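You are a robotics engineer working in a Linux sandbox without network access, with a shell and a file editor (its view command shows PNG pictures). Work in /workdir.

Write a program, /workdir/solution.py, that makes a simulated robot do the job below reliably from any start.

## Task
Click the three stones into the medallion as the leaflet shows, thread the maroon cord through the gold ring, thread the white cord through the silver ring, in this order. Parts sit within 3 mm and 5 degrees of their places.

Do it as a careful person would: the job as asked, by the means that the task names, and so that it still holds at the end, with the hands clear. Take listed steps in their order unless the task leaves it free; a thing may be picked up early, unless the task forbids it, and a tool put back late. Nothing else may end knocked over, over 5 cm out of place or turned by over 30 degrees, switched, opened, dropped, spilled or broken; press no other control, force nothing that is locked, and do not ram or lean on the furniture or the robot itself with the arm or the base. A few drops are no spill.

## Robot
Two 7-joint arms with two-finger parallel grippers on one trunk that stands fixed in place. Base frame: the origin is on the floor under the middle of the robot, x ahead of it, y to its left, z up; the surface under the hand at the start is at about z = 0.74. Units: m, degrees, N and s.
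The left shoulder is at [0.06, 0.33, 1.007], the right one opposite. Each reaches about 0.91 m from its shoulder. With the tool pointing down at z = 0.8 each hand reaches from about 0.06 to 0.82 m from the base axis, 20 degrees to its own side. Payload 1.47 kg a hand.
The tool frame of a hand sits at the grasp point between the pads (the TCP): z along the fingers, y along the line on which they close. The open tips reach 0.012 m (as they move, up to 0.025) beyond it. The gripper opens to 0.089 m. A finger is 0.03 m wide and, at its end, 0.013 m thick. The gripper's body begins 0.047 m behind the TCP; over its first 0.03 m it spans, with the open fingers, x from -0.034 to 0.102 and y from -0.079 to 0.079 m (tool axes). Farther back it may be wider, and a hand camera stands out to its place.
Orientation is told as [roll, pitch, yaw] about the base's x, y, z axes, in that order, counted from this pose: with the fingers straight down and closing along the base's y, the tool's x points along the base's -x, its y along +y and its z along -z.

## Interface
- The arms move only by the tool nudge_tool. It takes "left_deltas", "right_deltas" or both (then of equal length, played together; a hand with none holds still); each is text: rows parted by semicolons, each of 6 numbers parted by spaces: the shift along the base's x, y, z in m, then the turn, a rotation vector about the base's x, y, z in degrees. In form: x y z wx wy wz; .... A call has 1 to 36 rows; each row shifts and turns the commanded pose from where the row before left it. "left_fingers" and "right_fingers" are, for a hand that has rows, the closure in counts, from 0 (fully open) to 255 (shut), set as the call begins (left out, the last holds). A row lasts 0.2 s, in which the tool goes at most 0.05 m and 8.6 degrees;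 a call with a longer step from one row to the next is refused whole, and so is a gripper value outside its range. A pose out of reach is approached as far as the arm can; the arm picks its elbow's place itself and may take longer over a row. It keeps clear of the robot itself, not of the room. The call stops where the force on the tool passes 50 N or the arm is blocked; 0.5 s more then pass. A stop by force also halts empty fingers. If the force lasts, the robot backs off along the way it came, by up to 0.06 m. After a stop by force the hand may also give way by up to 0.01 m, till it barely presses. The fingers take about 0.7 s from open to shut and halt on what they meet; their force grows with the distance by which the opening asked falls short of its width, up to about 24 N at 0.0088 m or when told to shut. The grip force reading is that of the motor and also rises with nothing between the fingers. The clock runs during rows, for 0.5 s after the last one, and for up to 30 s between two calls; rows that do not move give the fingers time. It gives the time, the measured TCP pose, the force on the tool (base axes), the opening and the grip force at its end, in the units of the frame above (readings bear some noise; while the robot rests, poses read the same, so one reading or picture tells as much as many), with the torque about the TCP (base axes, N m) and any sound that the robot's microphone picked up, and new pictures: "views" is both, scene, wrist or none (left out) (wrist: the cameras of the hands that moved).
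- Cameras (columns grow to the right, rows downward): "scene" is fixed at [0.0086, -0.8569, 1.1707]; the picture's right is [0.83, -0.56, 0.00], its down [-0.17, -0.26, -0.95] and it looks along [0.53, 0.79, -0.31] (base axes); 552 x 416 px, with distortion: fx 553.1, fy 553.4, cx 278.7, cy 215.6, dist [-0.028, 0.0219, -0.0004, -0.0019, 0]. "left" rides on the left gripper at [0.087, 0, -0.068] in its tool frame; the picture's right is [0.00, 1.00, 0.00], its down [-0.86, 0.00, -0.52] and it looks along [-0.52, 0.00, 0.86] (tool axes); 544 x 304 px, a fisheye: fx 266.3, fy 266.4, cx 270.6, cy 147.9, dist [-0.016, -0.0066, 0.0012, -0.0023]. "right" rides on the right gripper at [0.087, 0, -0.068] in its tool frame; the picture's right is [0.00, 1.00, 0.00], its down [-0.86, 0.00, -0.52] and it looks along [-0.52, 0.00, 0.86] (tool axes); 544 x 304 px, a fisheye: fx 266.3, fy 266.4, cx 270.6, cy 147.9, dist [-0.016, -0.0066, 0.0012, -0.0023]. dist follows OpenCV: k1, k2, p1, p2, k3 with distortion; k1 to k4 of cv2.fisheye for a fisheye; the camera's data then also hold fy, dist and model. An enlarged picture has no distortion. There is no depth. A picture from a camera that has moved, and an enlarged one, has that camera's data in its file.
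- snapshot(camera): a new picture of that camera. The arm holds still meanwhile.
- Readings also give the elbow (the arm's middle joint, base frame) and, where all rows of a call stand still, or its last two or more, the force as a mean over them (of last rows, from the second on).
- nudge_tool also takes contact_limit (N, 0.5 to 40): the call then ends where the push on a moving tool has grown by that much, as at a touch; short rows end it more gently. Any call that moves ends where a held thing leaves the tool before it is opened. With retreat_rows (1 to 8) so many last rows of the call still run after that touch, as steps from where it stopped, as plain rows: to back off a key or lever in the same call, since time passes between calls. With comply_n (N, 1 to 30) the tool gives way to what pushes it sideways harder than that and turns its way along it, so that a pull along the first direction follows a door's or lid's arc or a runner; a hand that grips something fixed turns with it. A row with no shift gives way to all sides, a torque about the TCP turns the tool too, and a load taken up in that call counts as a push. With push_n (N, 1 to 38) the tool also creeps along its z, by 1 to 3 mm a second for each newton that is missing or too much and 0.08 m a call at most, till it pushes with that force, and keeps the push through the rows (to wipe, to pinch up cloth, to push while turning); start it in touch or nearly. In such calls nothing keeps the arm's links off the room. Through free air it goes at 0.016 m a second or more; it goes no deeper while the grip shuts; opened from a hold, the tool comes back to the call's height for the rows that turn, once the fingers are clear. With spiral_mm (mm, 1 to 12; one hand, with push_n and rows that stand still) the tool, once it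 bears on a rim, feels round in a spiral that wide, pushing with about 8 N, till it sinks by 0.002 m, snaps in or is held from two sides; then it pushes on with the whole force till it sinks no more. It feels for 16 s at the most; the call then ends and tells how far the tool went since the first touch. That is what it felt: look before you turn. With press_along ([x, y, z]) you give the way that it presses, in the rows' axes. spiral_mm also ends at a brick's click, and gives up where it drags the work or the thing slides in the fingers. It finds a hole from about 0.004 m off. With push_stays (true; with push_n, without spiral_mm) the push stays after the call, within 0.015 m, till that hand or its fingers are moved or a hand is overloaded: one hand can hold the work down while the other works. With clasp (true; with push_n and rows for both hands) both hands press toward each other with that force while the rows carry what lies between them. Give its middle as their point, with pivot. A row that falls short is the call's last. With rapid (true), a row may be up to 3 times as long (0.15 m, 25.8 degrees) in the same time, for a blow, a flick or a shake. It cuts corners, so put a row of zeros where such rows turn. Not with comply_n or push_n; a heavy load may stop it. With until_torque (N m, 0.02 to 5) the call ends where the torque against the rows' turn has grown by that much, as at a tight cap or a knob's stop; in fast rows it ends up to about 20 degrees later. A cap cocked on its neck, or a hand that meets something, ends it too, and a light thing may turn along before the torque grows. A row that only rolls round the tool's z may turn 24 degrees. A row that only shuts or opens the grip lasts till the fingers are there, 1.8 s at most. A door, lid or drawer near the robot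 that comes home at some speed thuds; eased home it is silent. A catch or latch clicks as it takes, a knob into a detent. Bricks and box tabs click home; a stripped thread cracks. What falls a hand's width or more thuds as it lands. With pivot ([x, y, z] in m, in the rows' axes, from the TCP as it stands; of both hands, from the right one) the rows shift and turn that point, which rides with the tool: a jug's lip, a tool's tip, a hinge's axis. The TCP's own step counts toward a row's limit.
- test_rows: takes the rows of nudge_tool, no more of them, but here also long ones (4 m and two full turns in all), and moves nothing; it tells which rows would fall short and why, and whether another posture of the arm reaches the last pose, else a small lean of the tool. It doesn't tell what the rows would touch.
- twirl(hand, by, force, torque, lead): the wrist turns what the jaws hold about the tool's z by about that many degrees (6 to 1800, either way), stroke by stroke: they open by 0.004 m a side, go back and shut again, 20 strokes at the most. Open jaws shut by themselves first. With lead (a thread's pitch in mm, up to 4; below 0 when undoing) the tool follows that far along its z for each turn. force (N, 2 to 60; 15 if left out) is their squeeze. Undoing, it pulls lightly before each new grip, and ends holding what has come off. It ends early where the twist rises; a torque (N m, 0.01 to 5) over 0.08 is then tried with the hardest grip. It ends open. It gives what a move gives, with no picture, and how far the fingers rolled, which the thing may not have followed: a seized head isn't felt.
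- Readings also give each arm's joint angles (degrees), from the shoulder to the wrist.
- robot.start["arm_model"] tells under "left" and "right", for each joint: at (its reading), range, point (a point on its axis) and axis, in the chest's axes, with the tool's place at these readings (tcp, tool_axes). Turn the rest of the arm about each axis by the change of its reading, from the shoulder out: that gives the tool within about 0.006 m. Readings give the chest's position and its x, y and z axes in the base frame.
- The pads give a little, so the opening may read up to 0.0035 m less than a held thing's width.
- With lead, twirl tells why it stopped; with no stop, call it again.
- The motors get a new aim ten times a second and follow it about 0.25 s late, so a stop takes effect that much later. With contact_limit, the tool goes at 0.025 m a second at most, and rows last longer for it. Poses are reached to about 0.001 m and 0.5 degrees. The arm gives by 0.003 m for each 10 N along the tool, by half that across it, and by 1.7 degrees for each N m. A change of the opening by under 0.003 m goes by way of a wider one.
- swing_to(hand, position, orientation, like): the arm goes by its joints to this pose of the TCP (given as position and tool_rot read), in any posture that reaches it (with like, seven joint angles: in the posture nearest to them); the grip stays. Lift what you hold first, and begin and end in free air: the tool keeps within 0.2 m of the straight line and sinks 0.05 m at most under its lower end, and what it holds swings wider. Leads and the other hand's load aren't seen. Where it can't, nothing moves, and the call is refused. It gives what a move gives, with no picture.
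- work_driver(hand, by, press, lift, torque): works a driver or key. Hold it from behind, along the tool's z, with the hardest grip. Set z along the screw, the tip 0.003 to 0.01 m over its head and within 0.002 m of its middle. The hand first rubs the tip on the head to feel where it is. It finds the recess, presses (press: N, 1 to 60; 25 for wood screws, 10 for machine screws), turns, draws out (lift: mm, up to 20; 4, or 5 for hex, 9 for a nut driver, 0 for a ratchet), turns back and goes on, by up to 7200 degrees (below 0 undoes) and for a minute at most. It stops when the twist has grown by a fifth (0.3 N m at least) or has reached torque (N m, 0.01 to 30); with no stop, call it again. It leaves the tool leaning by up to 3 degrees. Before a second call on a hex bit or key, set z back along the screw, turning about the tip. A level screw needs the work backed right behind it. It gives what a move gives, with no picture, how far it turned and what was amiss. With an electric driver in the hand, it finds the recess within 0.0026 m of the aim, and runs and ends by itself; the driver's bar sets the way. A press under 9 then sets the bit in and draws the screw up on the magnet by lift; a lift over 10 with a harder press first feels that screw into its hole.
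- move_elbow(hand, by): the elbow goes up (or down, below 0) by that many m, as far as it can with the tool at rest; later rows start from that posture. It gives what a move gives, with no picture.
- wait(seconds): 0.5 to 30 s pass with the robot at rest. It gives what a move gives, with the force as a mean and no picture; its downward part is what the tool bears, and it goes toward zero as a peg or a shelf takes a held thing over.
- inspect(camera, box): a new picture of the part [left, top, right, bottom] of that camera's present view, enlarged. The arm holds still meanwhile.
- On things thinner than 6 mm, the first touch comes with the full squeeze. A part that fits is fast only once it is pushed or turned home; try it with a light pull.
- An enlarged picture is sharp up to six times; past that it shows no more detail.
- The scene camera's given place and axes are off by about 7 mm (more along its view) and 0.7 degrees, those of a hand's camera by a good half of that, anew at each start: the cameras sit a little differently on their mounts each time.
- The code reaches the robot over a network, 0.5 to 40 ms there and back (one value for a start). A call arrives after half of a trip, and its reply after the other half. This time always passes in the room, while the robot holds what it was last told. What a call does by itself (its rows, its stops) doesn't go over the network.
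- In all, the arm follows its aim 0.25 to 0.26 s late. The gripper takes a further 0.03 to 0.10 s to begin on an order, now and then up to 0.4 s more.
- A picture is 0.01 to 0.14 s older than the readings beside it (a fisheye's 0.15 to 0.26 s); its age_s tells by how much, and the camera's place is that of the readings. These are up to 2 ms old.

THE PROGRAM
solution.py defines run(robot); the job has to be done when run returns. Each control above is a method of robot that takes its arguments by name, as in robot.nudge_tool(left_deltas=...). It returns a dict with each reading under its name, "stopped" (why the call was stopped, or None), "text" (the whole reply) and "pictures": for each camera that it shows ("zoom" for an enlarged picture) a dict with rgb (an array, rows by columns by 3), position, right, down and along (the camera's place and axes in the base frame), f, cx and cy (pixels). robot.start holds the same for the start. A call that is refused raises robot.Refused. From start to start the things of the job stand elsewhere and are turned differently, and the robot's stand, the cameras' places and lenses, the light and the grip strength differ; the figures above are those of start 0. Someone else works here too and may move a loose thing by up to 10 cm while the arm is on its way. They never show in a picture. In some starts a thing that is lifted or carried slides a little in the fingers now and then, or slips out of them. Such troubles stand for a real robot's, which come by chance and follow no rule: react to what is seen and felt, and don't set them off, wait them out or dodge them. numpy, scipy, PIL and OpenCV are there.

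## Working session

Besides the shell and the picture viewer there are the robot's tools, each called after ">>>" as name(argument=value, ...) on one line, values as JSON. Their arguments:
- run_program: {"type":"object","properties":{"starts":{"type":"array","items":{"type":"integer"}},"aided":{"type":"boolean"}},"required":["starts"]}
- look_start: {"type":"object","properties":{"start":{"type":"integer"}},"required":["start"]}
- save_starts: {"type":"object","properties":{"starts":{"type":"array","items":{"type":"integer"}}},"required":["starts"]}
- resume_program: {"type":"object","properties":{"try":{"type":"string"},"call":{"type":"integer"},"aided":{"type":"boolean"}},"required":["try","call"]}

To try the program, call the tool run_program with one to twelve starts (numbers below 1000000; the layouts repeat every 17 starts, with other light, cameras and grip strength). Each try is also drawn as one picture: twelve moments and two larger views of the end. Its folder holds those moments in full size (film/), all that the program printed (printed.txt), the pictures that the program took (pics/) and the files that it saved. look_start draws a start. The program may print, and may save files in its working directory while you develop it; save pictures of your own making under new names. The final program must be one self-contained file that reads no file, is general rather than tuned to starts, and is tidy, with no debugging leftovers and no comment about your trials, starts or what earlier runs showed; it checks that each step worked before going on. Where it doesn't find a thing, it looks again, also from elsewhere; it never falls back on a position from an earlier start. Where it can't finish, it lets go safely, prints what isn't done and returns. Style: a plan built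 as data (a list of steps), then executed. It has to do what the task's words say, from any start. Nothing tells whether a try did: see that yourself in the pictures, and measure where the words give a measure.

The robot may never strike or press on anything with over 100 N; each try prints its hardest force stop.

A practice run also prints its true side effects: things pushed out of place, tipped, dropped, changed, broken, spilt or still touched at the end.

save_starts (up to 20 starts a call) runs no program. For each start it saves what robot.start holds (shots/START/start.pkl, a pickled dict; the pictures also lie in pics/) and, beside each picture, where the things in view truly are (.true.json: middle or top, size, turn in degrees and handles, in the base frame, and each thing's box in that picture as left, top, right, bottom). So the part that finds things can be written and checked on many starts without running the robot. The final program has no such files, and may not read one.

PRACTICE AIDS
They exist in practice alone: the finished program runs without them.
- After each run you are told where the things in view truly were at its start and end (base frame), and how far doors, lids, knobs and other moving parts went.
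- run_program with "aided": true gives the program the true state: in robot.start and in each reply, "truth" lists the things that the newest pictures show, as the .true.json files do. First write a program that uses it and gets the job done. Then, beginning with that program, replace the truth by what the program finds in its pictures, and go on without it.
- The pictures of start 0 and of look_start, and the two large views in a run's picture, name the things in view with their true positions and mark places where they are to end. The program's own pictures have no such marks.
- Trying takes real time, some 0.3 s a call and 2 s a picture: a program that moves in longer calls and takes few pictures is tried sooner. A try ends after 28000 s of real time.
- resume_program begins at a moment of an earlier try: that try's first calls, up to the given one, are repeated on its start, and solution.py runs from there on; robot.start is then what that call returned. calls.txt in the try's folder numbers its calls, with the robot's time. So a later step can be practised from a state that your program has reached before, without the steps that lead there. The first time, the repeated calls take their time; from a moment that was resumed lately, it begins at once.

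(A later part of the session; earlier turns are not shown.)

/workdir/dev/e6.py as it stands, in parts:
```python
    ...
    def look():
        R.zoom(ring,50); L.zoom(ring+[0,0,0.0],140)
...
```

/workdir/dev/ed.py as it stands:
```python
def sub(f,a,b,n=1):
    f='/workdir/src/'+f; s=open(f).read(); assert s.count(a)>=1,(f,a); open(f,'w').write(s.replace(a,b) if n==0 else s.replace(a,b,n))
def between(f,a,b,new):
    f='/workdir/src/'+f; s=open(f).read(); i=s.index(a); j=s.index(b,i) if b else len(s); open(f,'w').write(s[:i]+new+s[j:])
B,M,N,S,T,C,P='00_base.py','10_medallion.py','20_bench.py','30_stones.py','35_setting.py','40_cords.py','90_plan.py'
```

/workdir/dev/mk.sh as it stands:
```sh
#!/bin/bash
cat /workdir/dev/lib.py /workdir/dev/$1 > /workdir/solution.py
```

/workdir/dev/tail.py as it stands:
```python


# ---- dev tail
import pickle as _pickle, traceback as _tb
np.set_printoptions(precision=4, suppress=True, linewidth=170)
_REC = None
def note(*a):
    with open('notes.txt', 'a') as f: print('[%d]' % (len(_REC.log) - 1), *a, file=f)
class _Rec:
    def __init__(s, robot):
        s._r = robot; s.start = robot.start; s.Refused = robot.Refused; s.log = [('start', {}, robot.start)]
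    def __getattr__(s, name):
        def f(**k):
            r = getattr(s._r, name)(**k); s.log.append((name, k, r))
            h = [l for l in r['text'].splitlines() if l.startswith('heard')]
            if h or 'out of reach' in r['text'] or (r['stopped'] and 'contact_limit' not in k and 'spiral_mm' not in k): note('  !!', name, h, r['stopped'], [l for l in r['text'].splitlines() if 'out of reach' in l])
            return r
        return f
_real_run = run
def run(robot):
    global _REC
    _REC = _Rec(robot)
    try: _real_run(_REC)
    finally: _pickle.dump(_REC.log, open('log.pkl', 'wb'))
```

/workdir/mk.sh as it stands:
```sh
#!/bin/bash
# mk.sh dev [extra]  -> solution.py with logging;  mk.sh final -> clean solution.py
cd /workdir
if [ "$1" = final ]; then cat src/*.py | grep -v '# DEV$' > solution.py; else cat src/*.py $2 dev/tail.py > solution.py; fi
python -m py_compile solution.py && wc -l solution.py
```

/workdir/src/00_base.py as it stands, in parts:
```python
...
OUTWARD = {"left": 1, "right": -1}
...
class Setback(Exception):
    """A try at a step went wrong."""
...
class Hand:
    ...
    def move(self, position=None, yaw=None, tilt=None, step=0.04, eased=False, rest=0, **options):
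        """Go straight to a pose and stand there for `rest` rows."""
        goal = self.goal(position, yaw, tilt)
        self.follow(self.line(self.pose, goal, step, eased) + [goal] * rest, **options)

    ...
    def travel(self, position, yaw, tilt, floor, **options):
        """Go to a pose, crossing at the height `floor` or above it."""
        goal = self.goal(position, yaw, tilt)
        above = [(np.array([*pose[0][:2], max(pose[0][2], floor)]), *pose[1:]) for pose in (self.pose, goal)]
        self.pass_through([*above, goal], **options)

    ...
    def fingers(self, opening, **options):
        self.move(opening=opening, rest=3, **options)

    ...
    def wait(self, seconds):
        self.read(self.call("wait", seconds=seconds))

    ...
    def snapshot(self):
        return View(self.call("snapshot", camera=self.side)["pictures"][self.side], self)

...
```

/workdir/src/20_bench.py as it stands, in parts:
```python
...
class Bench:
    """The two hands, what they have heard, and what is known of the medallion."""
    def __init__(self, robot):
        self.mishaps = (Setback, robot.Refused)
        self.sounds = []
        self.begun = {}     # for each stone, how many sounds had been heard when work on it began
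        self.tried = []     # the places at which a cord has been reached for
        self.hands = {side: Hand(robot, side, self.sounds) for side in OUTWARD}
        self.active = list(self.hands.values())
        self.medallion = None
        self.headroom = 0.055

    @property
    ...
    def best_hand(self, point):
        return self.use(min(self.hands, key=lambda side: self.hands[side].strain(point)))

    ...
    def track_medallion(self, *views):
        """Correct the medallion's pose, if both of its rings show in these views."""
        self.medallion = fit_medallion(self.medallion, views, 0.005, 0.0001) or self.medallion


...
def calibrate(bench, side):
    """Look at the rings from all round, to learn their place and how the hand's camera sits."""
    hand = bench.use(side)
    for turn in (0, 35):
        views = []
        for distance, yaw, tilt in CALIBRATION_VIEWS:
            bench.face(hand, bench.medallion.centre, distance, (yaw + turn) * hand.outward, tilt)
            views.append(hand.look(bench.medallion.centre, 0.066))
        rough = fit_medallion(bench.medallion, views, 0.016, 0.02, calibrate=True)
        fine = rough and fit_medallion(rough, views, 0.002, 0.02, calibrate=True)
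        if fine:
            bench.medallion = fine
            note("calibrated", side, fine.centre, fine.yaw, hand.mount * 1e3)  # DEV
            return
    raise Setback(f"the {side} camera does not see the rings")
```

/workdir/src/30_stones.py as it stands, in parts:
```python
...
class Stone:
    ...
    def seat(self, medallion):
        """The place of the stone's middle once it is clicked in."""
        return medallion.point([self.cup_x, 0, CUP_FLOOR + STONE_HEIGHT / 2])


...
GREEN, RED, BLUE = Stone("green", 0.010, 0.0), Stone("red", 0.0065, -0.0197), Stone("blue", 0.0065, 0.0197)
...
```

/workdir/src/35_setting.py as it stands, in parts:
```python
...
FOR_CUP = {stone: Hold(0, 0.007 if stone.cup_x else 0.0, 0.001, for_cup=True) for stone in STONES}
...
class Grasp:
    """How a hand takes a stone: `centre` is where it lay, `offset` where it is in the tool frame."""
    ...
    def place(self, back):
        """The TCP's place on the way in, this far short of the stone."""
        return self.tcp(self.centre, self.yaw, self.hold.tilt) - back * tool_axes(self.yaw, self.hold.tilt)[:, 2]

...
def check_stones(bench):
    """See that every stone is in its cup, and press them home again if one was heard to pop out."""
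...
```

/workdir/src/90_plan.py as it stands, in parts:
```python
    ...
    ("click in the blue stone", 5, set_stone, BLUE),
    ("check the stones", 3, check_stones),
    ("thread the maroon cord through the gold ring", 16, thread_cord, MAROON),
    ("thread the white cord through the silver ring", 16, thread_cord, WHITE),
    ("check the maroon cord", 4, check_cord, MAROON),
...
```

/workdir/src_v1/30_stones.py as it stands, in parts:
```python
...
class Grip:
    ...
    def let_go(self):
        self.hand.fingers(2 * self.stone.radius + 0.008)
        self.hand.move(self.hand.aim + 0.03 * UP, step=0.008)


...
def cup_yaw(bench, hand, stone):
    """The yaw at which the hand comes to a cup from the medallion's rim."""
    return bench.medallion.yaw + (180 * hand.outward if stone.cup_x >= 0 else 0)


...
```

View /workdir/runs/037_start109/film.png

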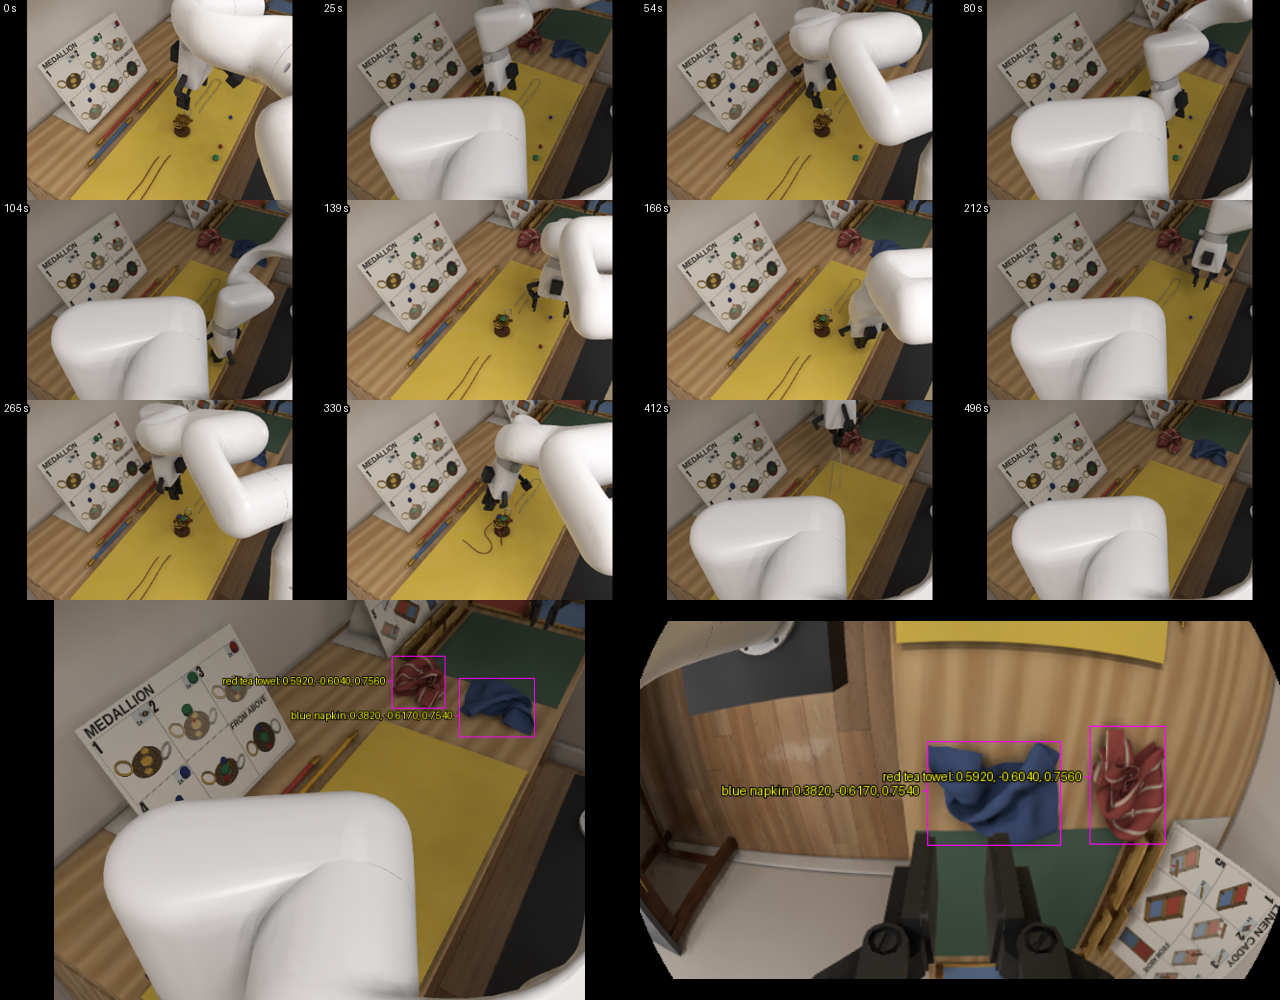

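>>> run_program(starts=[115,116,117,118,119,120,121,122,123,124,125,126])

```text
start 115: the program ran to its end; ended at 464 s after 308 calls; force stops 0; side effects: none; picture: runs/038_start115/film.png
truly, at the start (base frame, m): green stone middle [0.368, 0.178, 0.757], turned 81.0 degrees; red stone middle [0.299, -0.075, 0.757], turned -122.0 degrees; blue stone middle [0.41, 0.088, 0.757], turned -28.0 degrees; maroon cord middle [0.444, 0.244, 0.753]; gold ring top [0.445, 0.044, 0.821], turned 0.0 degrees; white cord middle [0.444, -0.232, 0.753]; silver ring top [0.445, -0.034, 0.821], turned -180.0 degrees; gold medallion middle [0.445, 0.005, 0.821], turned -90.0 degrees; blue rope brass end middle [0.648, 0.288, 0.748], turned -1.0 degrees; blue rope middle [0.648, 0.175, 0.747]; yellow work board middle [0.435, 0.005, 0.778], turned -90.0 degrees; red rope brass end middle [0.678, 0.208, 0.748], turned -1.0 degrees; yellow rope middle [0.648, -0.165, 0.747]; blue rope brass end middle [0.648, 0.062, 0.748], turned 178.0 degrees; red rope brass end middle [0.678, -0.198, 0.748], turned 178.0 degrees; yellow rope brass end middle [0.648, -0.323, 0.748], turned 178.0 degrees
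truly, at the end (base frame, m): green stone middle [0.445, 0.005, 0.82], turned 17.0 degrees; red stone middle [0.425, 0.005, 0.82], turned 105.0 degrees; blue stone middle [0.465, 0.005, 0.82], turned -132.0 degrees; maroon cord middle [0.482, 0.088, 0.772]; gold ring top [0.445, 0.043, 0.821], turned 0.0 degrees; white cord middle [0.474, -0.036, 0.775]; silver ring top [0.445, -0.034, 0.821], turned 180.0 degrees; blue napkin middle [0.382, -0.617, 0.754]; red tea towel middle [0.592, -0.604, 0.756]
Trying to click in the green stone: the stone does not stand where it was seen.
The job is done.

start 116: the program ran to its end; ended at 637 s after 415 calls; force stops 0; side effects: none; picture: runs/038_start116/film.png
truly, at the start (base frame, m): green stone middle [0.249, -0.126, 0.757], turned 122.0 degrees; red stone middle [0.264, -0.075, 0.757], turned -91.0 degrees; blue stone middle [0.36, -0.049, 0.757], turned 68.0 degrees; maroon cord middle [0.394, 0.294, 0.753]; gold ring top [0.395, 0.094, 0.821], turned 0.0 degrees; white cord middle [0.394, -0.182, 0.753]; silver ring top [0.395, 0.016, 0.821], turned -180.0 degrees; gold medallion middle [0.395, 0.055, 0.821], turned -90.0 degrees; yellow work board middle [0.385, 0.055, 0.778], turned -90.0 degrees; yellow rope middle [0.598, -0.115, 0.747]; yellow rope brass end middle [0.598, -0.273, 0.748], turned 178.0 degrees; blue rope middle [0.598, 0.225, 0.747]; red rope brass end middle [0.628, -0.148, 0.748], turned 178.0 degrees; blue rope brass end middle [0.598, 0.112, 0.748], turned 178.0 degrees; red rope brass end middle [0.628, 0.258, 0.748], turned -1.0 degrees; blue rope brass end middle [0.598, 0.338, 0.748], turned -1.0 degrees
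truly, at the end (base frame, m): green stone middle [0.396, 0.055, 0.82], turned -165.0 degrees; red stone middle [0.376, 0.055, 0.82], turned 34.0 degrees; blue stone middle [0.416, 0.055, 0.82], turned 147.0 degrees; maroon cord middle [0.415, 0.121, 0.773]; gold ring top [0.396, 0.094, 0.821], turned 0.0 degrees; white cord middle [0.415, -0.011, 0.773]; silver ring top [0.395, 0.016, 0.821], turned 180.0 degrees; blue napkin middle [0.332, -0.567, 0.754]; red tea towel middle [0.542, -0.554, 0.756]; blue rope brass end middle [0.598, 0.338, 0.748], turned -1.0 degrees
The green stone slipped out of the fingers.
The red stone slipped out of the fingers.
Trying to thread the white cord through the silver ring: it slipped out of the fingers.
Trying to thread the white cord through the silver ring: no end of the cord lay free.
The job is done.

start 117: the program ran to its end; ended at 960 s after 607 calls; force stops 0; side effects: none; picture: runs/038_start117/film.png
truly, at the start (base frame, m): green stone middle [0.388, 0.076, 0.757], turned 8.0 degrees; red stone middle [0.387, 0.033, 0.757], turned 5.0 degrees; blue stone middle [0.354, 0.022, 0.757], turned -60.0 degrees; maroon cord middle [0.444, 0.244, 0.753]; gold ring top [0.445, 0.044, 0.821], turned 0.0 degrees; white cord middle [0.444, -0.232, 0.753]; silver ring top [0.445, -0.034, 0.821], turned -180.0 degrees; gold medallion middle [0.445, 0.005, 0.821], turned -90.0 degrees; yellow work board middle [0.435, 0.005, 0.778], turned -90.0 degrees; blue rope middle [0.648, 0.175, 0.747]; blue rope brass end middle [0.648, 0.288, 0.748], turned -1.0 degrees; red rope brass end middle [0.678, 0.208, 0.748], turned -1.0 degrees; blue rope brass end middle [0.648, 0.062, 0.748], turned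 178.0 degrees; yellow rope brass end middle [0.648, -0.007, 0.748], turned -1.0 degrees; yellow rope middle [0.648, -0.165, 0.747]; red rope middle [0.678, 0.005, 0.746]
truly, at the end (base frame, m): green stone middle [0.445, 0.004, 0.82], turned -111.0 degrees; red stone middle [0.425, 0.004, 0.82], turned -11.0 degrees; blue stone middle [0.465, 0.004, 0.82], turned 36.0 degrees; maroon cord middle [0.461, 0.076, 0.77]; gold ring top [0.445, 0.043, 0.821], turned 0.0 degrees; white cord middle [0.48, -0.054, 0.771]; silver ring top [0.445, -0.035, 0.821], turned 180.0 degrees; blue napkin middle [0.382, -0.617, 0.754]; red tea towel middle [0.592, -0.604, 0.756]
The blue stone slipped out of the fingers.
Trying to click in the blue stone: the stone did not snap in.
Trying to thread the maroon cord through the gold ring: it slipped out of the fingers.
Trying to thread the maroon cord through the gold ring: no end of the cord lay free.
Trying to thread the white cord through the silver ring: it slipped out of the fingers.
The job is done.

start 118: the program ran to its end; ended at 474 s after 298 calls; force stops 0; side effects: none; picture: runs/038_start118/film.png
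truly, at the start (base frame, m): green stone middle [0.299, -0.186, 0.757], turned 85.0 degrees; red stone middle [0.321, 0.06, 0.757], turned 43.0 degrees; blue stone middle [0.313, 0.017, 0.757], turned -150.0 degrees; maroon cord middle [0.394, 0.094, 0.753]; gold ring top [0.395, -0.106, 0.821], turned 0.0 degrees; white cord middle [0.394, -0.382, 0.753]; silver ring top [0.395, -0.184, 0.821], turned -180.0 degrees; gold medallion middle [0.395, -0.145, 0.821], turned -90.0 degrees; yellow work board middle [0.385, -0.145, 0.778], turned -90.0 degrees; blue rope brass end middle [0.598, 0.138, 0.748], turned -1.0 degrees; blue rope middle [0.598, 0.025, 0.747]; red rope brass end middle [0.628, 0.058, 0.748], turned -1.0 degrees; blue rope brass end middle [0.598, -0.088, 0.748], turned 178.0 degrees; yellow rope middle [0.598, -0.315, 0.747]; yellow rope brass end middle [0.598, -0.157, 0.748], turned -1.0 degrees; red rope brass end middle [0.628, -0.348, 0.748], turned 178.0 degrees
truly, at the end (base frame, m): green stone middle [0.395, -0.146, 0.82], turned -63.0 degrees; red stone middle [0.375, -0.147, 0.82], turned 168.0 degrees; blue stone middle [0.415, -0.145, 0.82], turned -103.0 degrees; maroon cord middle [0.426, -0.06, 0.772]; gold ring top [0.393, -0.107, 0.821], turned 3.0 degrees; white cord middle [0.444, -0.219, 0.772]; silver ring top [0.397, -0.184, 0.821], turned -177.0 degrees; gold medallion middle [0.395, -0.146, 0.821], turned -87.0 degrees; yellow rope brass end middle [0.598, -0.473, 0.748], turned 178.0 degrees; blue napkin middle [0.332, -0.767, 0.754]; yellow rope middle [0.598, -0.315, 0.747]
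The job is done.

start 119: the program ran to its end; ended at 446 s after 293 calls; force stops 0; side effects: none; picture: runs/038_start119/film.png
truly, at the start (base frame, m): green stone middle [0.341, 0.088, 0.757], turned 143.0 degrees; red stone middle [0.271, -0.188, 0.757], turned 172.0 degrees; blue stone middle [0.305, 0.062, 0.757], turned -45.0 degrees; maroon cord middle [0.394, 0.094, 0.753]; gold ring top [0.395, -0.106, 0.821], turned 0.0 degrees; white cord middle [0.394, -0.382, 0.753]; silver ring top [0.395, -0.184, 0.821], turned -180.0 degrees; gold medallion middle [0.395, -0.145, 0.821], turned -90.0 degrees; yellow work board middle [0.385, -0.145, 0.778], turned -90.0 degrees; blue rope brass end middle [0.598, 0.138, 0.748], turned -1.0 degrees; blue rope middle [0.598, 0.025, 0.747]
truly, at the end (base frame, m): green stone middle [0.394, -0.145, 0.82], turned 129.0 degrees; red stone middle [0.374, -0.143, 0.82], turned 38.0 degrees; blue stone middle [0.414, -0.147, 0.82], turned 7.0 degrees; maroon cord middle [0.422, -0.094, 0.775]; gold ring top [0.398, -0.106, 0.821], turned -5.0 degrees; white cord middle [0.401, -0.199, 0.771]; silver ring top [0.391, -0.184, 0.821], turned 175.0 degrees; gold medallion middle [0.394, -0.145, 0.821], turned -95.0 degrees; yellow rope brass end middle [0.598, -0.473, 0.748], turned 178.0 degrees; blue napkin middle [0.332, -0.767, 0.754]; yellow rope middle [0.598, -0.315, 0.747]
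The job is done.

start 120: the program ran to its end; ended at 740 s after 468 calls; force stops 0; side effects: none; picture: runs/038_start120/film.png
truly, at the start (base frame, m): green stone middle [0.264, -0.223, 0.757], turned 143.0 degrees; red stone middle [0.232, -0.036, 0.757], turned 54.0 degrees; blue stone middle [0.261, -0.115, 0.757], turned -101.0 degrees; maroon cord middle [0.394, 0.144, 0.753]; gold ring top [0.395, -0.056, 0.821], turned 0.0 degrees; white cord middle [0.394, -0.332, 0.753]; silver ring top [0.395, -0.134, 0.821], turned -180.0 degrees; gold medallion middle [0.395, -0.095, 0.821], turned -90.0 degrees; yellow work board middle [0.385, -0.095, 0.778], turned -90.0 degrees; yellow rope middle [0.598, -0.265, 0.747]; blue rope middle [0.598, 0.075, 0.747]; blue rope brass end middle [0.598, -0.038, 0.748], turned 178.0 degrees; red rope brass end middle [0.628, -0.298, 0.748], turned 178.0 degrees; yellow rope brass end middle [0.598, -0.107, 0.748], turned -1.0 degrees; red rope brass end middle [0.628, 0.108, 0.748], turned -1.0 degrees; blue rope brass end middle [0.598, 0.188, 0.748], turned -1.0 degrees
truly, at the end (base frame, m): green stone middle [0.396, -0.095, 0.82], turned 118.0 degrees; red stone middle [0.376, -0.095, 0.82], turned -76.0 degrees; blue stone middle [0.416, -0.095, 0.82], turned -49.0 degrees; maroon cord middle [0.431, -0.011, 0.772]; gold ring top [0.396, -0.056, 0.821], turned 0.0 degrees; white cord middle [0.423, -0.145, 0.775]; silver ring top [0.396, -0.134, 0.821], turned -180.0 degrees; blue napkin middle [0.332, -0.717, 0.754]; yellow rope brass end middle [0.598, -0.423, 0.748], turned 178.0 degrees; red tea towel middle [0.542, -0.704, 0.756]
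The green stone slipped out of the fingers.
Trying to click in the green stone: the stone does not stand where it was seen.
The green stone slipped out of the fingers.
The job is done.

start 121: the program ran to its end; ended at 477 s after 309 calls; force stops 0; side effects: none; picture: runs/038_start121/film.png
truly, at the start (base frame, m): green stone middle [0.241, -0.115, 0.757], turned 124.0 degrees; red stone middle [0.332, -0.073, 0.757], turned 28.0 degrees; blue stone middle [0.248, 0.139, 0.757], turned 166.0 degrees; maroon cord middle [0.394, 0.244, 0.753]; gold ring top [0.395, 0.044, 0.821], turned 0.0 degrees; white cord middle [0.394, -0.232, 0.753]; silver ring top [0.395, -0.034, 0.821], turned -180.0 degrees; gold medallion middle [0.395, 0.005, 0.821], turned -90.0 degrees; yellow work board middle [0.385, 0.005, 0.778], turned -90.0 degrees
truly, at the end (base frame, m): green stone middle [0.396, 0.005, 0.82], turned 165.0 degrees; red stone middle [0.376, 0.005, 0.82], turned -2.0 degrees; blue stone middle [0.416, 0.005, 0.82], turned 115.0 degrees; maroon cord middle [0.41, 0.058, 0.772]; gold ring top [0.396, 0.044, 0.821], turned -1.0 degrees; white cord middle [0.42, -0.049, 0.774]; silver ring top [0.395, -0.034, 0.821], turned 179.0 degrees; blue napkin middle [0.332, -0.617, 0.754]; red tea towel middle [0.542, -0.604, 0.756]; yellow rope brass end middle [0.598, -0.323, 0.748], turned 178.0 degrees
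The green stone slipped out of the fingers.
The job is done.

start 122: the program ran to its end; ended at 455 s after 294 calls; force stops 0; side effects: none; picture: runs/038_start122/film.png
truly, at the start (base frame, m): green stone middle [0.286, -0.138, 0.757], turned 16.0 degrees; red stone middle [0.241, -0.022, 0.757], turned 5.0 degrees; blue stone middle [0.334, -0.072, 0.757], turned -177.0 degrees; maroon cord middle [0.394, 0.244, 0.753]; gold ring top [0.395, 0.044, 0.821], turned 0.0 degrees; white cord middle [0.394, -0.232, 0.753]; silver ring top [0.395, -0.034, 0.821], turned -180.0 degrees; gold medallion middle [0.395, 0.005, 0.821], turned -90.0 degrees; blue rope middle [0.598, 0.175, 0.747]; yellow work board middle [0.385, 0.005, 0.778], turned -90.0 degrees; blue rope brass end middle [0.598, 0.062, 0.748], turned 178.0 degrees; red rope brass end middle [0.628, 0.208, 0.748], turned -1.0 degrees; blue rope brass end middle [0.598, 0.288, 0.748], turned -1.0 degrees; yellow rope brass end middle [0.598, -0.007, 0.748], turned -1.0 degrees; red rope middle [0.628, 0.005, 0.746]
truly, at the end (base frame, m): green stone middle [0.396, 0.005, 0.82], turned 70.0 degrees; red stone middle [0.376, 0.003, 0.82], turned -127.0 degrees; blue stone middle [0.416, 0.006, 0.82], turned 7.0 degrees; maroon cord middle [0.41, 0.073, 0.772]; gold ring top [0.393, 0.043, 0.821], turned 5.0 degrees; white cord middle [0.438, -0.076, 0.772]; silver ring top [0.399, -0.034, 0.821], turned -175.0 degrees; blue napkin middle [0.332, -0.617, 0.754]; red tea towel middle [0.541, -0.604, 0.756]; yellow rope brass end middle [0.598, -0.323, 0.748], turned 178.0 degrees
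The job is done.

start 123: the program ran to its end; ended at 702 s after 439 calls; force stops 0; side effects: none; picture: runs/038_start123/film.png
truly, at the start (base frame, m): green stone middle [0.278, -0.168, 0.757], turned -105.0 degrees; red stone middle [0.341, -0.024, 0.757], turned -39.0 degrees; blue stone middle [0.309, 0.179, 0.757], turned 36.0 degrees; maroon cord middle [0.394, 0.194, 0.753]; gold ring top [0.395, -0.006, 0.821], turned 0.0 degrees; white cord middle [0.394, -0.282, 0.753]; silver ring top [0.395, -0.084, 0.821], turned -180.0 degrees; gold medallion middle [0.395, -0.045, 0.821], turned -90.0 degrees; blue rope brass end middle [0.598, 0.238, 0.748], turned -1.0 degrees; blue rope middle [0.598, 0.125, 0.747]; red rope brass end middle [0.628, 0.158, 0.748], turned -1.0 degrees; yellow work board middle [0.385, -0.045, 0.778], turned -90.0 degrees; blue rope brass end middle [0.598, 0.012, 0.748], turned 178.0 degrees; yellow rope middle [0.598, -0.215, 0.747]; yellow rope brass end middle [0.598, -0.057, 0.748], turned -1.0 degrees; red rope middle [0.628, -0.045, 0.746]
truly, at the end (base frame, m): green stone middle [0.396, -0.045, 0.82], turned -140.0 degrees; red stone middle [0.376, -0.045, 0.82], turned -29.0 degrees; blue stone middle [0.416, -0.045, 0.82], turned 83.0 degrees; maroon cord middle [0.43, 0.042, 0.773]; gold ring top [0.396, -0.006, 0.821], turned 0.0 degrees; white cord middle [0.398, -0.117, 0.769]; silver ring top [0.396, -0.084, 0.821], turned -180.0 degrees; blue napkin middle [0.332, -0.667, 0.754]; red tea towel middle [0.542, -0.654, 0.756]; yellow rope brass end middle [0.598, -0.373, 0.748], turned 178.0 degrees
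Trying to click in the green stone: the stone does not stand where it was seen.
Trying to thread the white cord through the silver ring: it slipped out of the fingers.
Trying to thread the white cord through the silver ring: no end of the cord lay free.
Trying to thread the white cord through the silver ring: the cord does not pass through the ring.
Trying to thread the white cord through the silver ring: no end of the cord lay free.
The job is done.

start 124: the program ran to its end; ended at 421 s after 278 calls; force stops 0; side effects: none; picture: runs/038_start124/film.png
truly, at the start (base frame, m): green stone middle [0.354, 0.213, 0.757], turned 142.0 degrees; red stone middle [0.302, 0.042, 0.757], turned 145.0 degrees; blue stone middle [0.359, -0.116, 0.757], turned 98.0 degrees; maroon cord middle [0.394, 0.244, 0.753]; gold ring top [0.395, 0.044, 0.821], turned 0.0 degrees; white cord middle [0.394, -0.232, 0.753]; silver ring top [0.395, -0.034, 0.821], turned -180.0 degrees; gold medallion middle [0.395, 0.005, 0.821], turned -90.0 degrees; yellow work board middle [0.385, 0.005, 0.778], turned -90.0 degrees; yellow rope middle [0.598, -0.165, 0.747]; yellow rope brass end middle [0.598, -0.007, 0.748], turned -1.0 degrees; red rope brass end middle [0.628, -0.198, 0.748], turned 178.0 degrees
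truly, at the end (base frame, m): green stone middle [0.396, 0.005, 0.82], turned -168.0 degrees; red stone middle [0.376, 0.005, 0.82], turned -162.0 degrees; blue stone middle [0.416, 0.005, 0.82], turned 147.0 degrees; maroon cord middle [0.42, 0.07, 0.771]; gold ring top [0.397, 0.044, 0.821], turned -1.0 degrees; white cord middle [0.42, -0.047, 0.775]; silver ring top [0.395, -0.034, 0.821], turned 179.0 degrees; blue napkin middle [0.332, -0.617, 0.754]; red tea towel middle [0.542, -0.604, 0.756]; yellow rope brass end middle [0.598, -0.323, 0.748], turned 178.0 degrees
The job is done.

start 125: the program ran to its end; ended at 430 s after 281 calls; force stops 0; side effects: none; picture: runs/038_start125/film.png
truly, at the start (base frame, m): green stone middle [0.35, 0.093, 0.757], turned 139.0 degrees; red stone middle [0.402, 0.024, 0.757], turned -99.0 degrees; blue stone middle [0.316, -0.194, 0.757], turned -174.0 degrees; maroon cord middle [0.444, 0.194, 0.753]; gold ring top [0.445, -0.006, 0.821], turned 0.0 degrees; white cord middle [0.444, -0.282, 0.753]; silver ring top [0.445, -0.084, 0.821], turned -180.0 degrees; gold medallion middle [0.445, -0.045, 0.821], turned -90.0 degrees; yellow work board middle [0.435, -0.045, 0.778], turned -90.0 degrees; yellow rope middle [0.648, -0.215, 0.747]; red rope brass end middle [0.678, -0.248, 0.748], turned 178.0 degrees; yellow rope brass end middle [0.648, -0.057, 0.748], turned -1.0 degrees; yellow rope brass end middle [0.648, -0.373, 0.748], turned 178.0 degrees; red rope middle [0.678, -0.045, 0.746]; blue rope brass end middle [0.648, 0.012, 0.748], turned 178.0 degrees
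truly, at the end (base frame, m): green stone middle [0.446, -0.045, 0.82], turned -170.0 degrees; red stone middle [0.426, -0.045, 0.82], turned -59.0 degrees; blue stone middle [0.466, -0.045, 0.82], turned 137.0 degrees; maroon cord middle [0.47, 0.01, 0.774]; gold ring top [0.446, -0.006, 0.821], turned 0.0 degrees; white cord middle [0.463, -0.111, 0.772]; silver ring top [0.446, -0.084, 0.821], turned 180.0 degrees; blue napkin middle [0.382, -0.667, 0.754]; red tea towel middle [0.592, -0.654, 0.756]
The job is done.

start 126: the program ran to its end; ended at 485 s after 310 calls; force stops 0; side effects: none; picture: runs/038_start126/film.png
truly, at the start (base frame, m): green stone middle [0.29, 0.051, 0.757], turned -59.0 degrees; red stone middle [0.294, -0.001, 0.757], turned -86.0 degrees; blue stone middle [0.313, -0.149, 0.757], turned -122.0 degrees; maroon cord middle [0.444, 0.244, 0.753]; gold ring top [0.445, 0.044, 0.821], turned 0.0 degrees; white cord middle [0.444, -0.232, 0.753]; silver ring top [0.445, -0.034, 0.821], turned -180.0 degrees; gold medallion middle [0.445, 0.005, 0.821], turned -90.0 degrees; yellow work board middle [0.435, 0.005, 0.778], turned -90.0 degrees; yellow rope middle [0.648, -0.165, 0.747]; red rope brass end middle [0.678, -0.198, 0.748], turned 178.0 degrees; yellow rope brass end middle [0.648, -0.323, 0.748], turned 178.0 degrees; yellow rope brass end middle [0.648, -0.007, 0.748], turned -1.0 degrees; blue rope middle [0.648, 0.175, 0.747]
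truly, at the end (base frame, m): green stone middle [0.445, 0.004, 0.82], turned 145.0 degrees; red stone middle [0.425, 0.003, 0.82], turned 142.0 degrees; blue stone middle [0.465, 0.005, 0.82], turned -166.0 degrees; maroon cord middle [0.469, 0.067, 0.774]; gold ring top [0.444, 0.043, 0.821], turned 2.0 degrees; white cord middle [0.462, -0.067, 0.772]; silver ring top [0.447, -0.035, 0.821], turned -178.0 degrees; blue napkin middle [0.382, -0.617, 0.754]; red tea towel middle [0.592, -0.604, 0.756]
Trying to click in the green stone: the stone does not stand where it was seen.
The job is done.
```

```bash
cd /workdir && python - <<'EOF'
import glob
from PIL import Image, ImageDraw
o=Image.new('RGB',(6*250,4*250))
for k,s in enumerate(range(115,127)):
    fs=sorted(glob.glob(f'runs/038_start{s}/pics/*zoom*.png'))[-4:]
    for j,f in enumerate((fs[1],fs[3])):
        im=Image.open(f).convert('RGB'); w=im.width; im=im.crop((w*.1,w*.2,w*.9,w)).resize((250,250),Image.LANCZOS); ImageDraw.Draw(im).text((4,4),str(s),fill=(0,0,255))
        i=2*k+j; o.paste(im,(250*(i%6),250*(i//6)))
o.save('/tmp/a.png')
EOF
```

```text
(no output)
```

View /tmp/a.png

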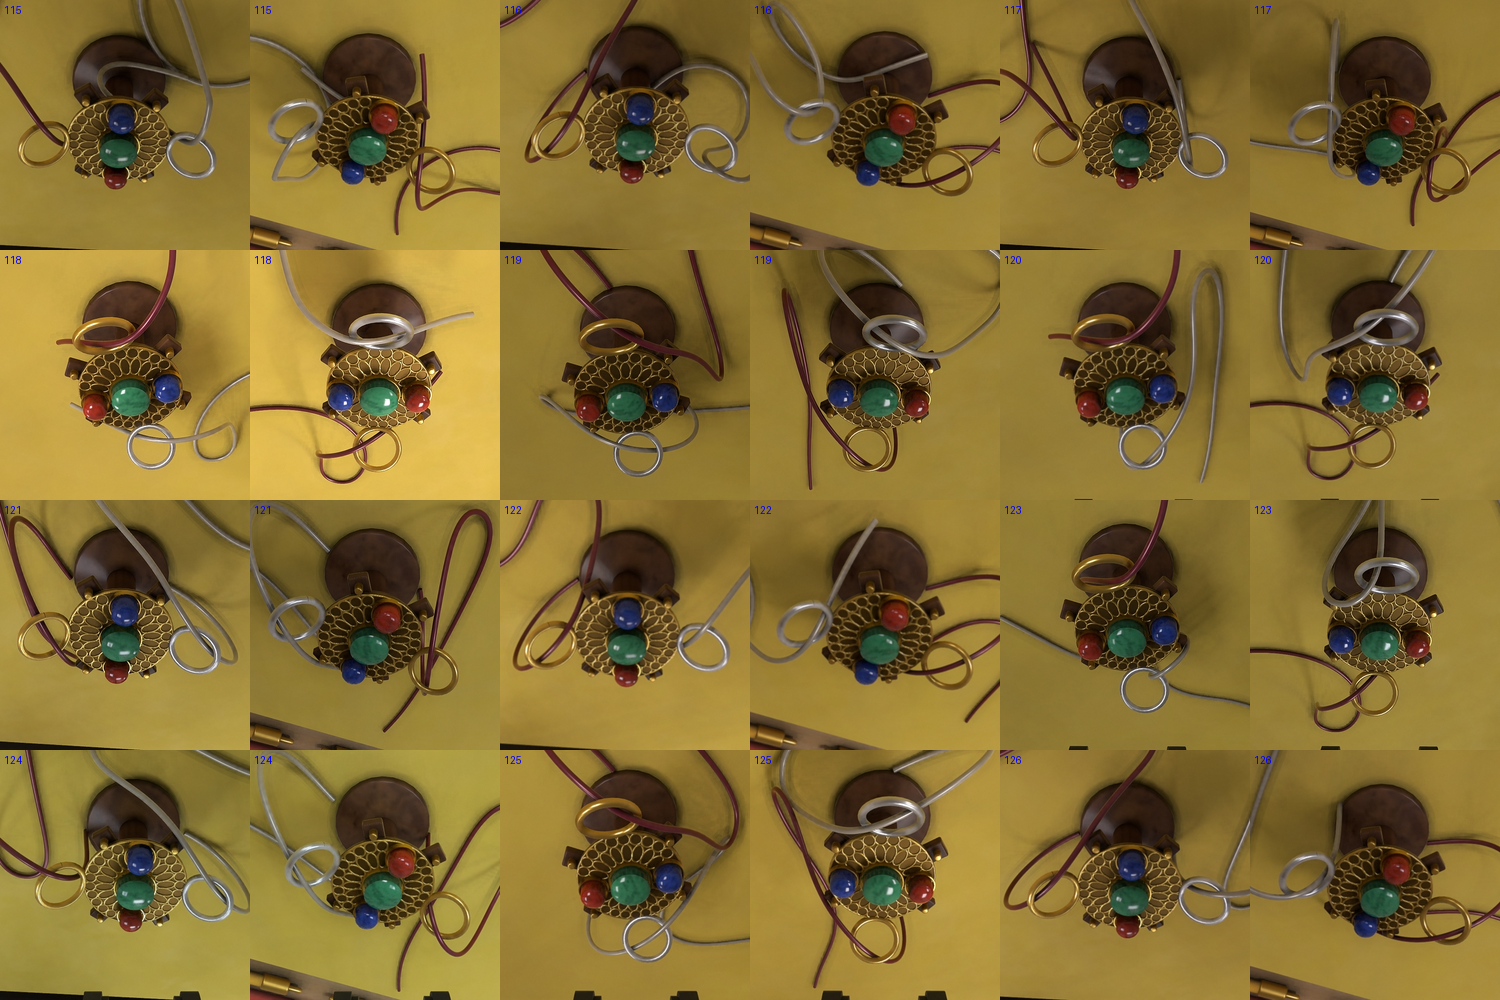

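```bash
cd /workdir/dev && python - <<'EOF'
from ed import *
sub(N,"        self.medallion = None\n","        self.medallion = None\n        self.first_yaw = None   # the medallion's, before any work on it\n")
sub(N,"            bench.medallion = fine\n","            bench.medallion, bench.first_yaw = fine, fine.yaw\n")
open('/workdir/src/'+T,'a').write('''

def straighten(bench):
    """Turn the medallion back by its green stone, if clicking in the others has drawn it round on its stand."""
    note("askew %.1f" % (bench.medallion.yaw - bench.first_yaw))  # DEV
    if abs(bench.medallion.yaw - bench.first_yaw) < 2.5:
        return
    hand, hold = bench.best_hand(bench.medallion.centre), FOR_CUP[GREEN]
    grasp = Grasp(hand, GREEN, hold, cup_yaw(bench, hand, GREEN), 2 * GREEN.radius + 0.008, GREEN.seat(bench.medallion), hold.offset)
    hand.travel(grasp.place(0.015), grasp.yaw, 0, bench.safe_z, opening=grasp.opening, rest=2)
    bench.track_medallion(hand.look(bench.medallion.centre, 0.062))
    grasp.centre = GREEN.seat(bench.medallion)
    hand.move(grasp.place(0), step=0.004, rest=1, contact_limit=3)
    hand.fingers(2 * GREEN.radius - 0.003)
    note("holding %.1f" % (bench.medallion.yaw - bench.first_yaw), hand.width, (hand.position - grasp.place(0)) * 1e3, _REC.log[-1][2][hand.side + "_wrist_force"])  # DEV
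    hand.move(yaw=hand.yaw + bench.first_yaw - bench.medallion.yaw, eased=True, rest=2)
    bench.medallion.yaw = bench.first_yaw
    grasp.let_go()
    check_stones(bench)
    note("turned back to %.1f" % (bench.medallion.yaw - bench.first_yaw))  # DEV
    if abs(bench.medallion.yaw - bench.first_yaw) > 3.5:
        raise Setback("the medallion still stands askew")
''')
sub(P,'''    ("check the stones", 3, check_stones),
''','''    ("check the stones", 3, check_stones),
    ("set the medallion straight", 5, straighten),
''')
EOF
cd ..; cat dev/x_resume.py > /dev/null; cat > /tmp/r3.py <<'EOF'

_init = Bench.__init__
def init(self, robot):
    start = dict(robot.wait(seconds=0.5)); start['pictures'] = {s: robot.snapshot(camera=s)['pictures'][s] for s in OUTWARD}
    robot.start = start; _init(self, robot)
Bench.__init__ = init
def zero(bench): bench.first_yaw = 0.0
PLAN = PLAN[:3] + [("zero", 1, zero)] + PLAN[6:8]
EOF
cp /tmp/r3.py dev/x_straight.py; ./mk.sh dev dev/x_straight.py; for s in 119 122; do n=$(grep -m1 ' wait' runs/038_start$s/calls.txt | cut -d' ' -f1); echo "$s first wait $n"; sed -n "$((n-24)),$((n))p" runs/038_start$s/calls.txt | awk '{printf "%s:%s ",$1,$4}'; echo; done
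```

```text
1461 solution.py
119 first wait 182
158:test_rows 159:nudge_tool 160:inspect 161:test_rows 162:nudge_tool 163:inspect 164:test_rows 165:nudge_tool 166:inspect 167:nudge_tool 168:swing_to 169:swing_to 170:test_rows 171:nudge_tool 172:inspect 173:nudge_tool 174:inspect 175:nudge_tool 176:nudge_tool 177:nudge_tool 178:nudge_tool 179:nudge_tool 180:nudge_tool 181:nudge_tool 182:wait 
122 first wait 184
160:nudge_tool 161:inspect 162:test_rows 163:nudge_tool 164:inspect 165:test_rows 166:nudge_tool 167:inspect 168:test_rows 169:nudge_tool 170:inspect 171:test_rows 172:nudge_tool 173:nudge_tool 174:inspect 175:nudge_tool 176:inspect 177:nudge_tool 178:nudge_tool 179:nudge_tool 180:nudge_tool 181:nudge_tool 182:nudge_tool 183:nudge_tool 184:wait 
```

>>> resume_program(try="038_start119", call=166, aided=true)

```text
start 119: the program ran to its end; ended at 368 s after 85 calls; force stops 0; side effects: none; picture: runs/039_start119/film.png
truly, at the start (base frame, m): green stone middle [0.341, 0.088, 0.757], turned 143.0 degrees; red stone middle [0.271, -0.188, 0.757], turned 172.0 degrees; blue stone middle [0.305, 0.062, 0.757], turned -45.0 degrees; maroon cord middle [0.394, 0.094, 0.753]; gold ring top [0.395, -0.106, 0.821], turned 0.0 degrees; white cord middle [0.394, -0.382, 0.753]; silver ring top [0.395, -0.184, 0.821], turned -180.0 degrees; gold medallion middle [0.395, -0.145, 0.821], turned -90.0 degrees; yellow work board middle [0.385, -0.145, 0.778], turned -90.0 degrees; blue rope brass end middle [0.598, 0.138, 0.748], turned -1.0 degrees; blue rope middle [0.598, 0.025, 0.747]
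truly, at the end (base frame, m): green stone middle [0.394, -0.145, 0.82], turned 134.0 degrees; red stone middle [0.374, -0.144, 0.82], turned 42.0 degrees; blue stone middle [0.414, -0.145, 0.82], turned 12.0 degrees; maroon cord middle [0.394, 0.094, 0.753]; gold ring top [0.395, -0.106, 0.821], turned -1.0 degrees; white cord middle [0.394, -0.382, 0.753]; silver ring top [0.393, -0.184, 0.821], turned 179.0 degrees; gold medallion middle [0.394, -0.145, 0.821], turned -91.0 degrees; yellow rope brass end middle [0.598, -0.473, 0.748], turned 178.0 degrees; blue napkin middle [0.332, -0.767, 0.754]; yellow rope middle [0.598, -0.315, 0.747]
The job is done.
```

>>> resume_program(try="038_start122", call=170, aided=true)

```text
start 122: the program ran to its end; ended at 447 s after 120 calls; force stops 0; side effects: none; picture: runs/040_start122/film.png
truly, at the start (base frame, m): green stone middle [0.286, -0.138, 0.757], turned 16.0 degrees; red stone middle [0.241, -0.022, 0.757], turned 5.0 degrees; blue stone middle [0.334, -0.072, 0.757], turned -177.0 degrees; maroon cord middle [0.394, 0.244, 0.753]; gold ring top [0.395, 0.044, 0.821], turned 0.0 degrees; white cord middle [0.394, -0.232, 0.753]; silver ring top [0.395, -0.034, 0.821], turned -180.0 degrees; gold medallion middle [0.395, 0.005, 0.821], turned -90.0 degrees; blue rope middle [0.598, 0.175, 0.747]; yellow work board middle [0.385, 0.005, 0.778], turned -90.0 degrees; blue rope brass end middle [0.598, 0.062, 0.748], turned 178.0 degrees; red rope brass end middle [0.628, 0.208, 0.748], turned -1.0 degrees; blue rope brass end middle [0.598, 0.288, 0.748], turned -1.0 degrees; yellow rope brass end middle [0.598, -0.007, 0.748], turned -1.0 degrees; red rope middle [0.628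, 0.005, 0.746]
truly, at the end (base frame, m): green stone middle [0.395, 0.004, 0.82], turned 63.0 degrees; red stone middle [0.375, 0.003, 0.822], turned -126.0 degrees; blue stone middle [0.415, 0.005, 0.82], turned 6.0 degrees; maroon cord middle [0.394, 0.244, 0.753]; gold ring top [0.393, 0.043, 0.821], turned 3.0 degrees; white cord middle [0.394, -0.232, 0.753]; silver ring top [0.397, -0.035, 0.821], turned -177.0 degrees; blue napkin middle [0.332, -0.617, 0.754]; red tea towel middle [0.541, -0.604, 0.756]; yellow rope brass end middle [0.598, -0.323, 0.748], turned 178.0 degrees
Trying to set the medallion straight: the medallion still stands askew.
Trying to set the medallion straight: the medallion still stands askew.
The job is done.
```

```bash
cd /workdir && for d in runs/039_* runs/040_*; do echo == $d; grep -v 'seen\|calibrate' $d/notes.txt | cut -c1-170; done
```

```text
== runs/039_start119
[12] done find the medallion
[45] done zero
[60] done check the stones
[60] askew -3.8
[64] holding -4.7 0.0195 [ 0.6325 -0.4476  0.7275] [-0.1, 0.6, 0.3]
[79] turned back to -1.3
[79] done set the medallion straight
== runs/040_start122
[12] done find the medallion
[45] done zero
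[57] done check the stones
[57] askew 2.6
[61] holding 2.2 0.02 [ 0.1311 -0.2453  0.2227] [0.0, -0.2, -0.1]
[76] turned back to 4.1
[76] SETBACK the medallion still stands askew
[76] askew 4.1
[80] holding 3.8 0.0199 [-1.7027 -0.2311 -0.8343] [-1.1, 1.9, 0.4]
[95] turned back to 5.1
[95] SETBACK the medallion still stands askew
[95] askew 5.1
[99] holding 4.7 0.02 [-1.222   0.5484 -0.2788] [-0.2, -0.7, 0.3]
[114] turned back to 2.5
[114] done set the medallion straight
```

```bash
cd /workdir && ls && wc -l src/*.py solution_036.py.bak && cat mk.sh && ls runs | tail -8 && ls dev
```

```text
__pycache__
dev
mk.sh
mont.py
pics
runs
shots
solution.py
solution_036.py.bak
src
src_v1
src_v2
start0
   339 src/00_base.py
   151 src/10_medallion.py
   105 src/20_bench.py
   182 src/30_stones.py
   282 src/35_setting.py
   323 src/40_cords.py
    47 src/90_plan.py
  1377 solution_036.py.bak
  2806 total
#!/bin/bash
# mk.sh dev [extra]  -> solution.py with logging;  mk.sh final -> clean solution.py
cd /workdir
if [ "$1" = final ]; then cat src/*.py | grep -v '# DEV$' > solution.py; else cat src/*.py $2 dev/tail.py > solution.py; fi
python -m py_compile solution.py && wc -l solution.py
038_start121
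038_start122
038_start123
038_start124
038_start125
038_start126
039_start119
040_start122
c1.py
c2.py
c3.py
e1.py
e2.py
e20.py
e21.py
e22.py
e23.py
e24.py
e25.py
e26.py
e27.py
e28.py
e3.py
e30.py
e31.py
e32.py
e33.py
e34.py
e4.py
e5.py
e6.py
e7.py
e8.py
e9.py
ed.py
ends.py
joints.py
last.py
lib.py
mk.sh
off.py
show.py
sum.sh
t1.py
t2.py
t3.py
t4.py
t5.py
t6.py
t7.py
t8.py
t9.py
tail.py
v1.py
v2.py
x.pkl
x_cord.py
x_drop.py
x_grip.py
x_pinch.py
x_resume.py
x_straight.py
x_swing.py
```

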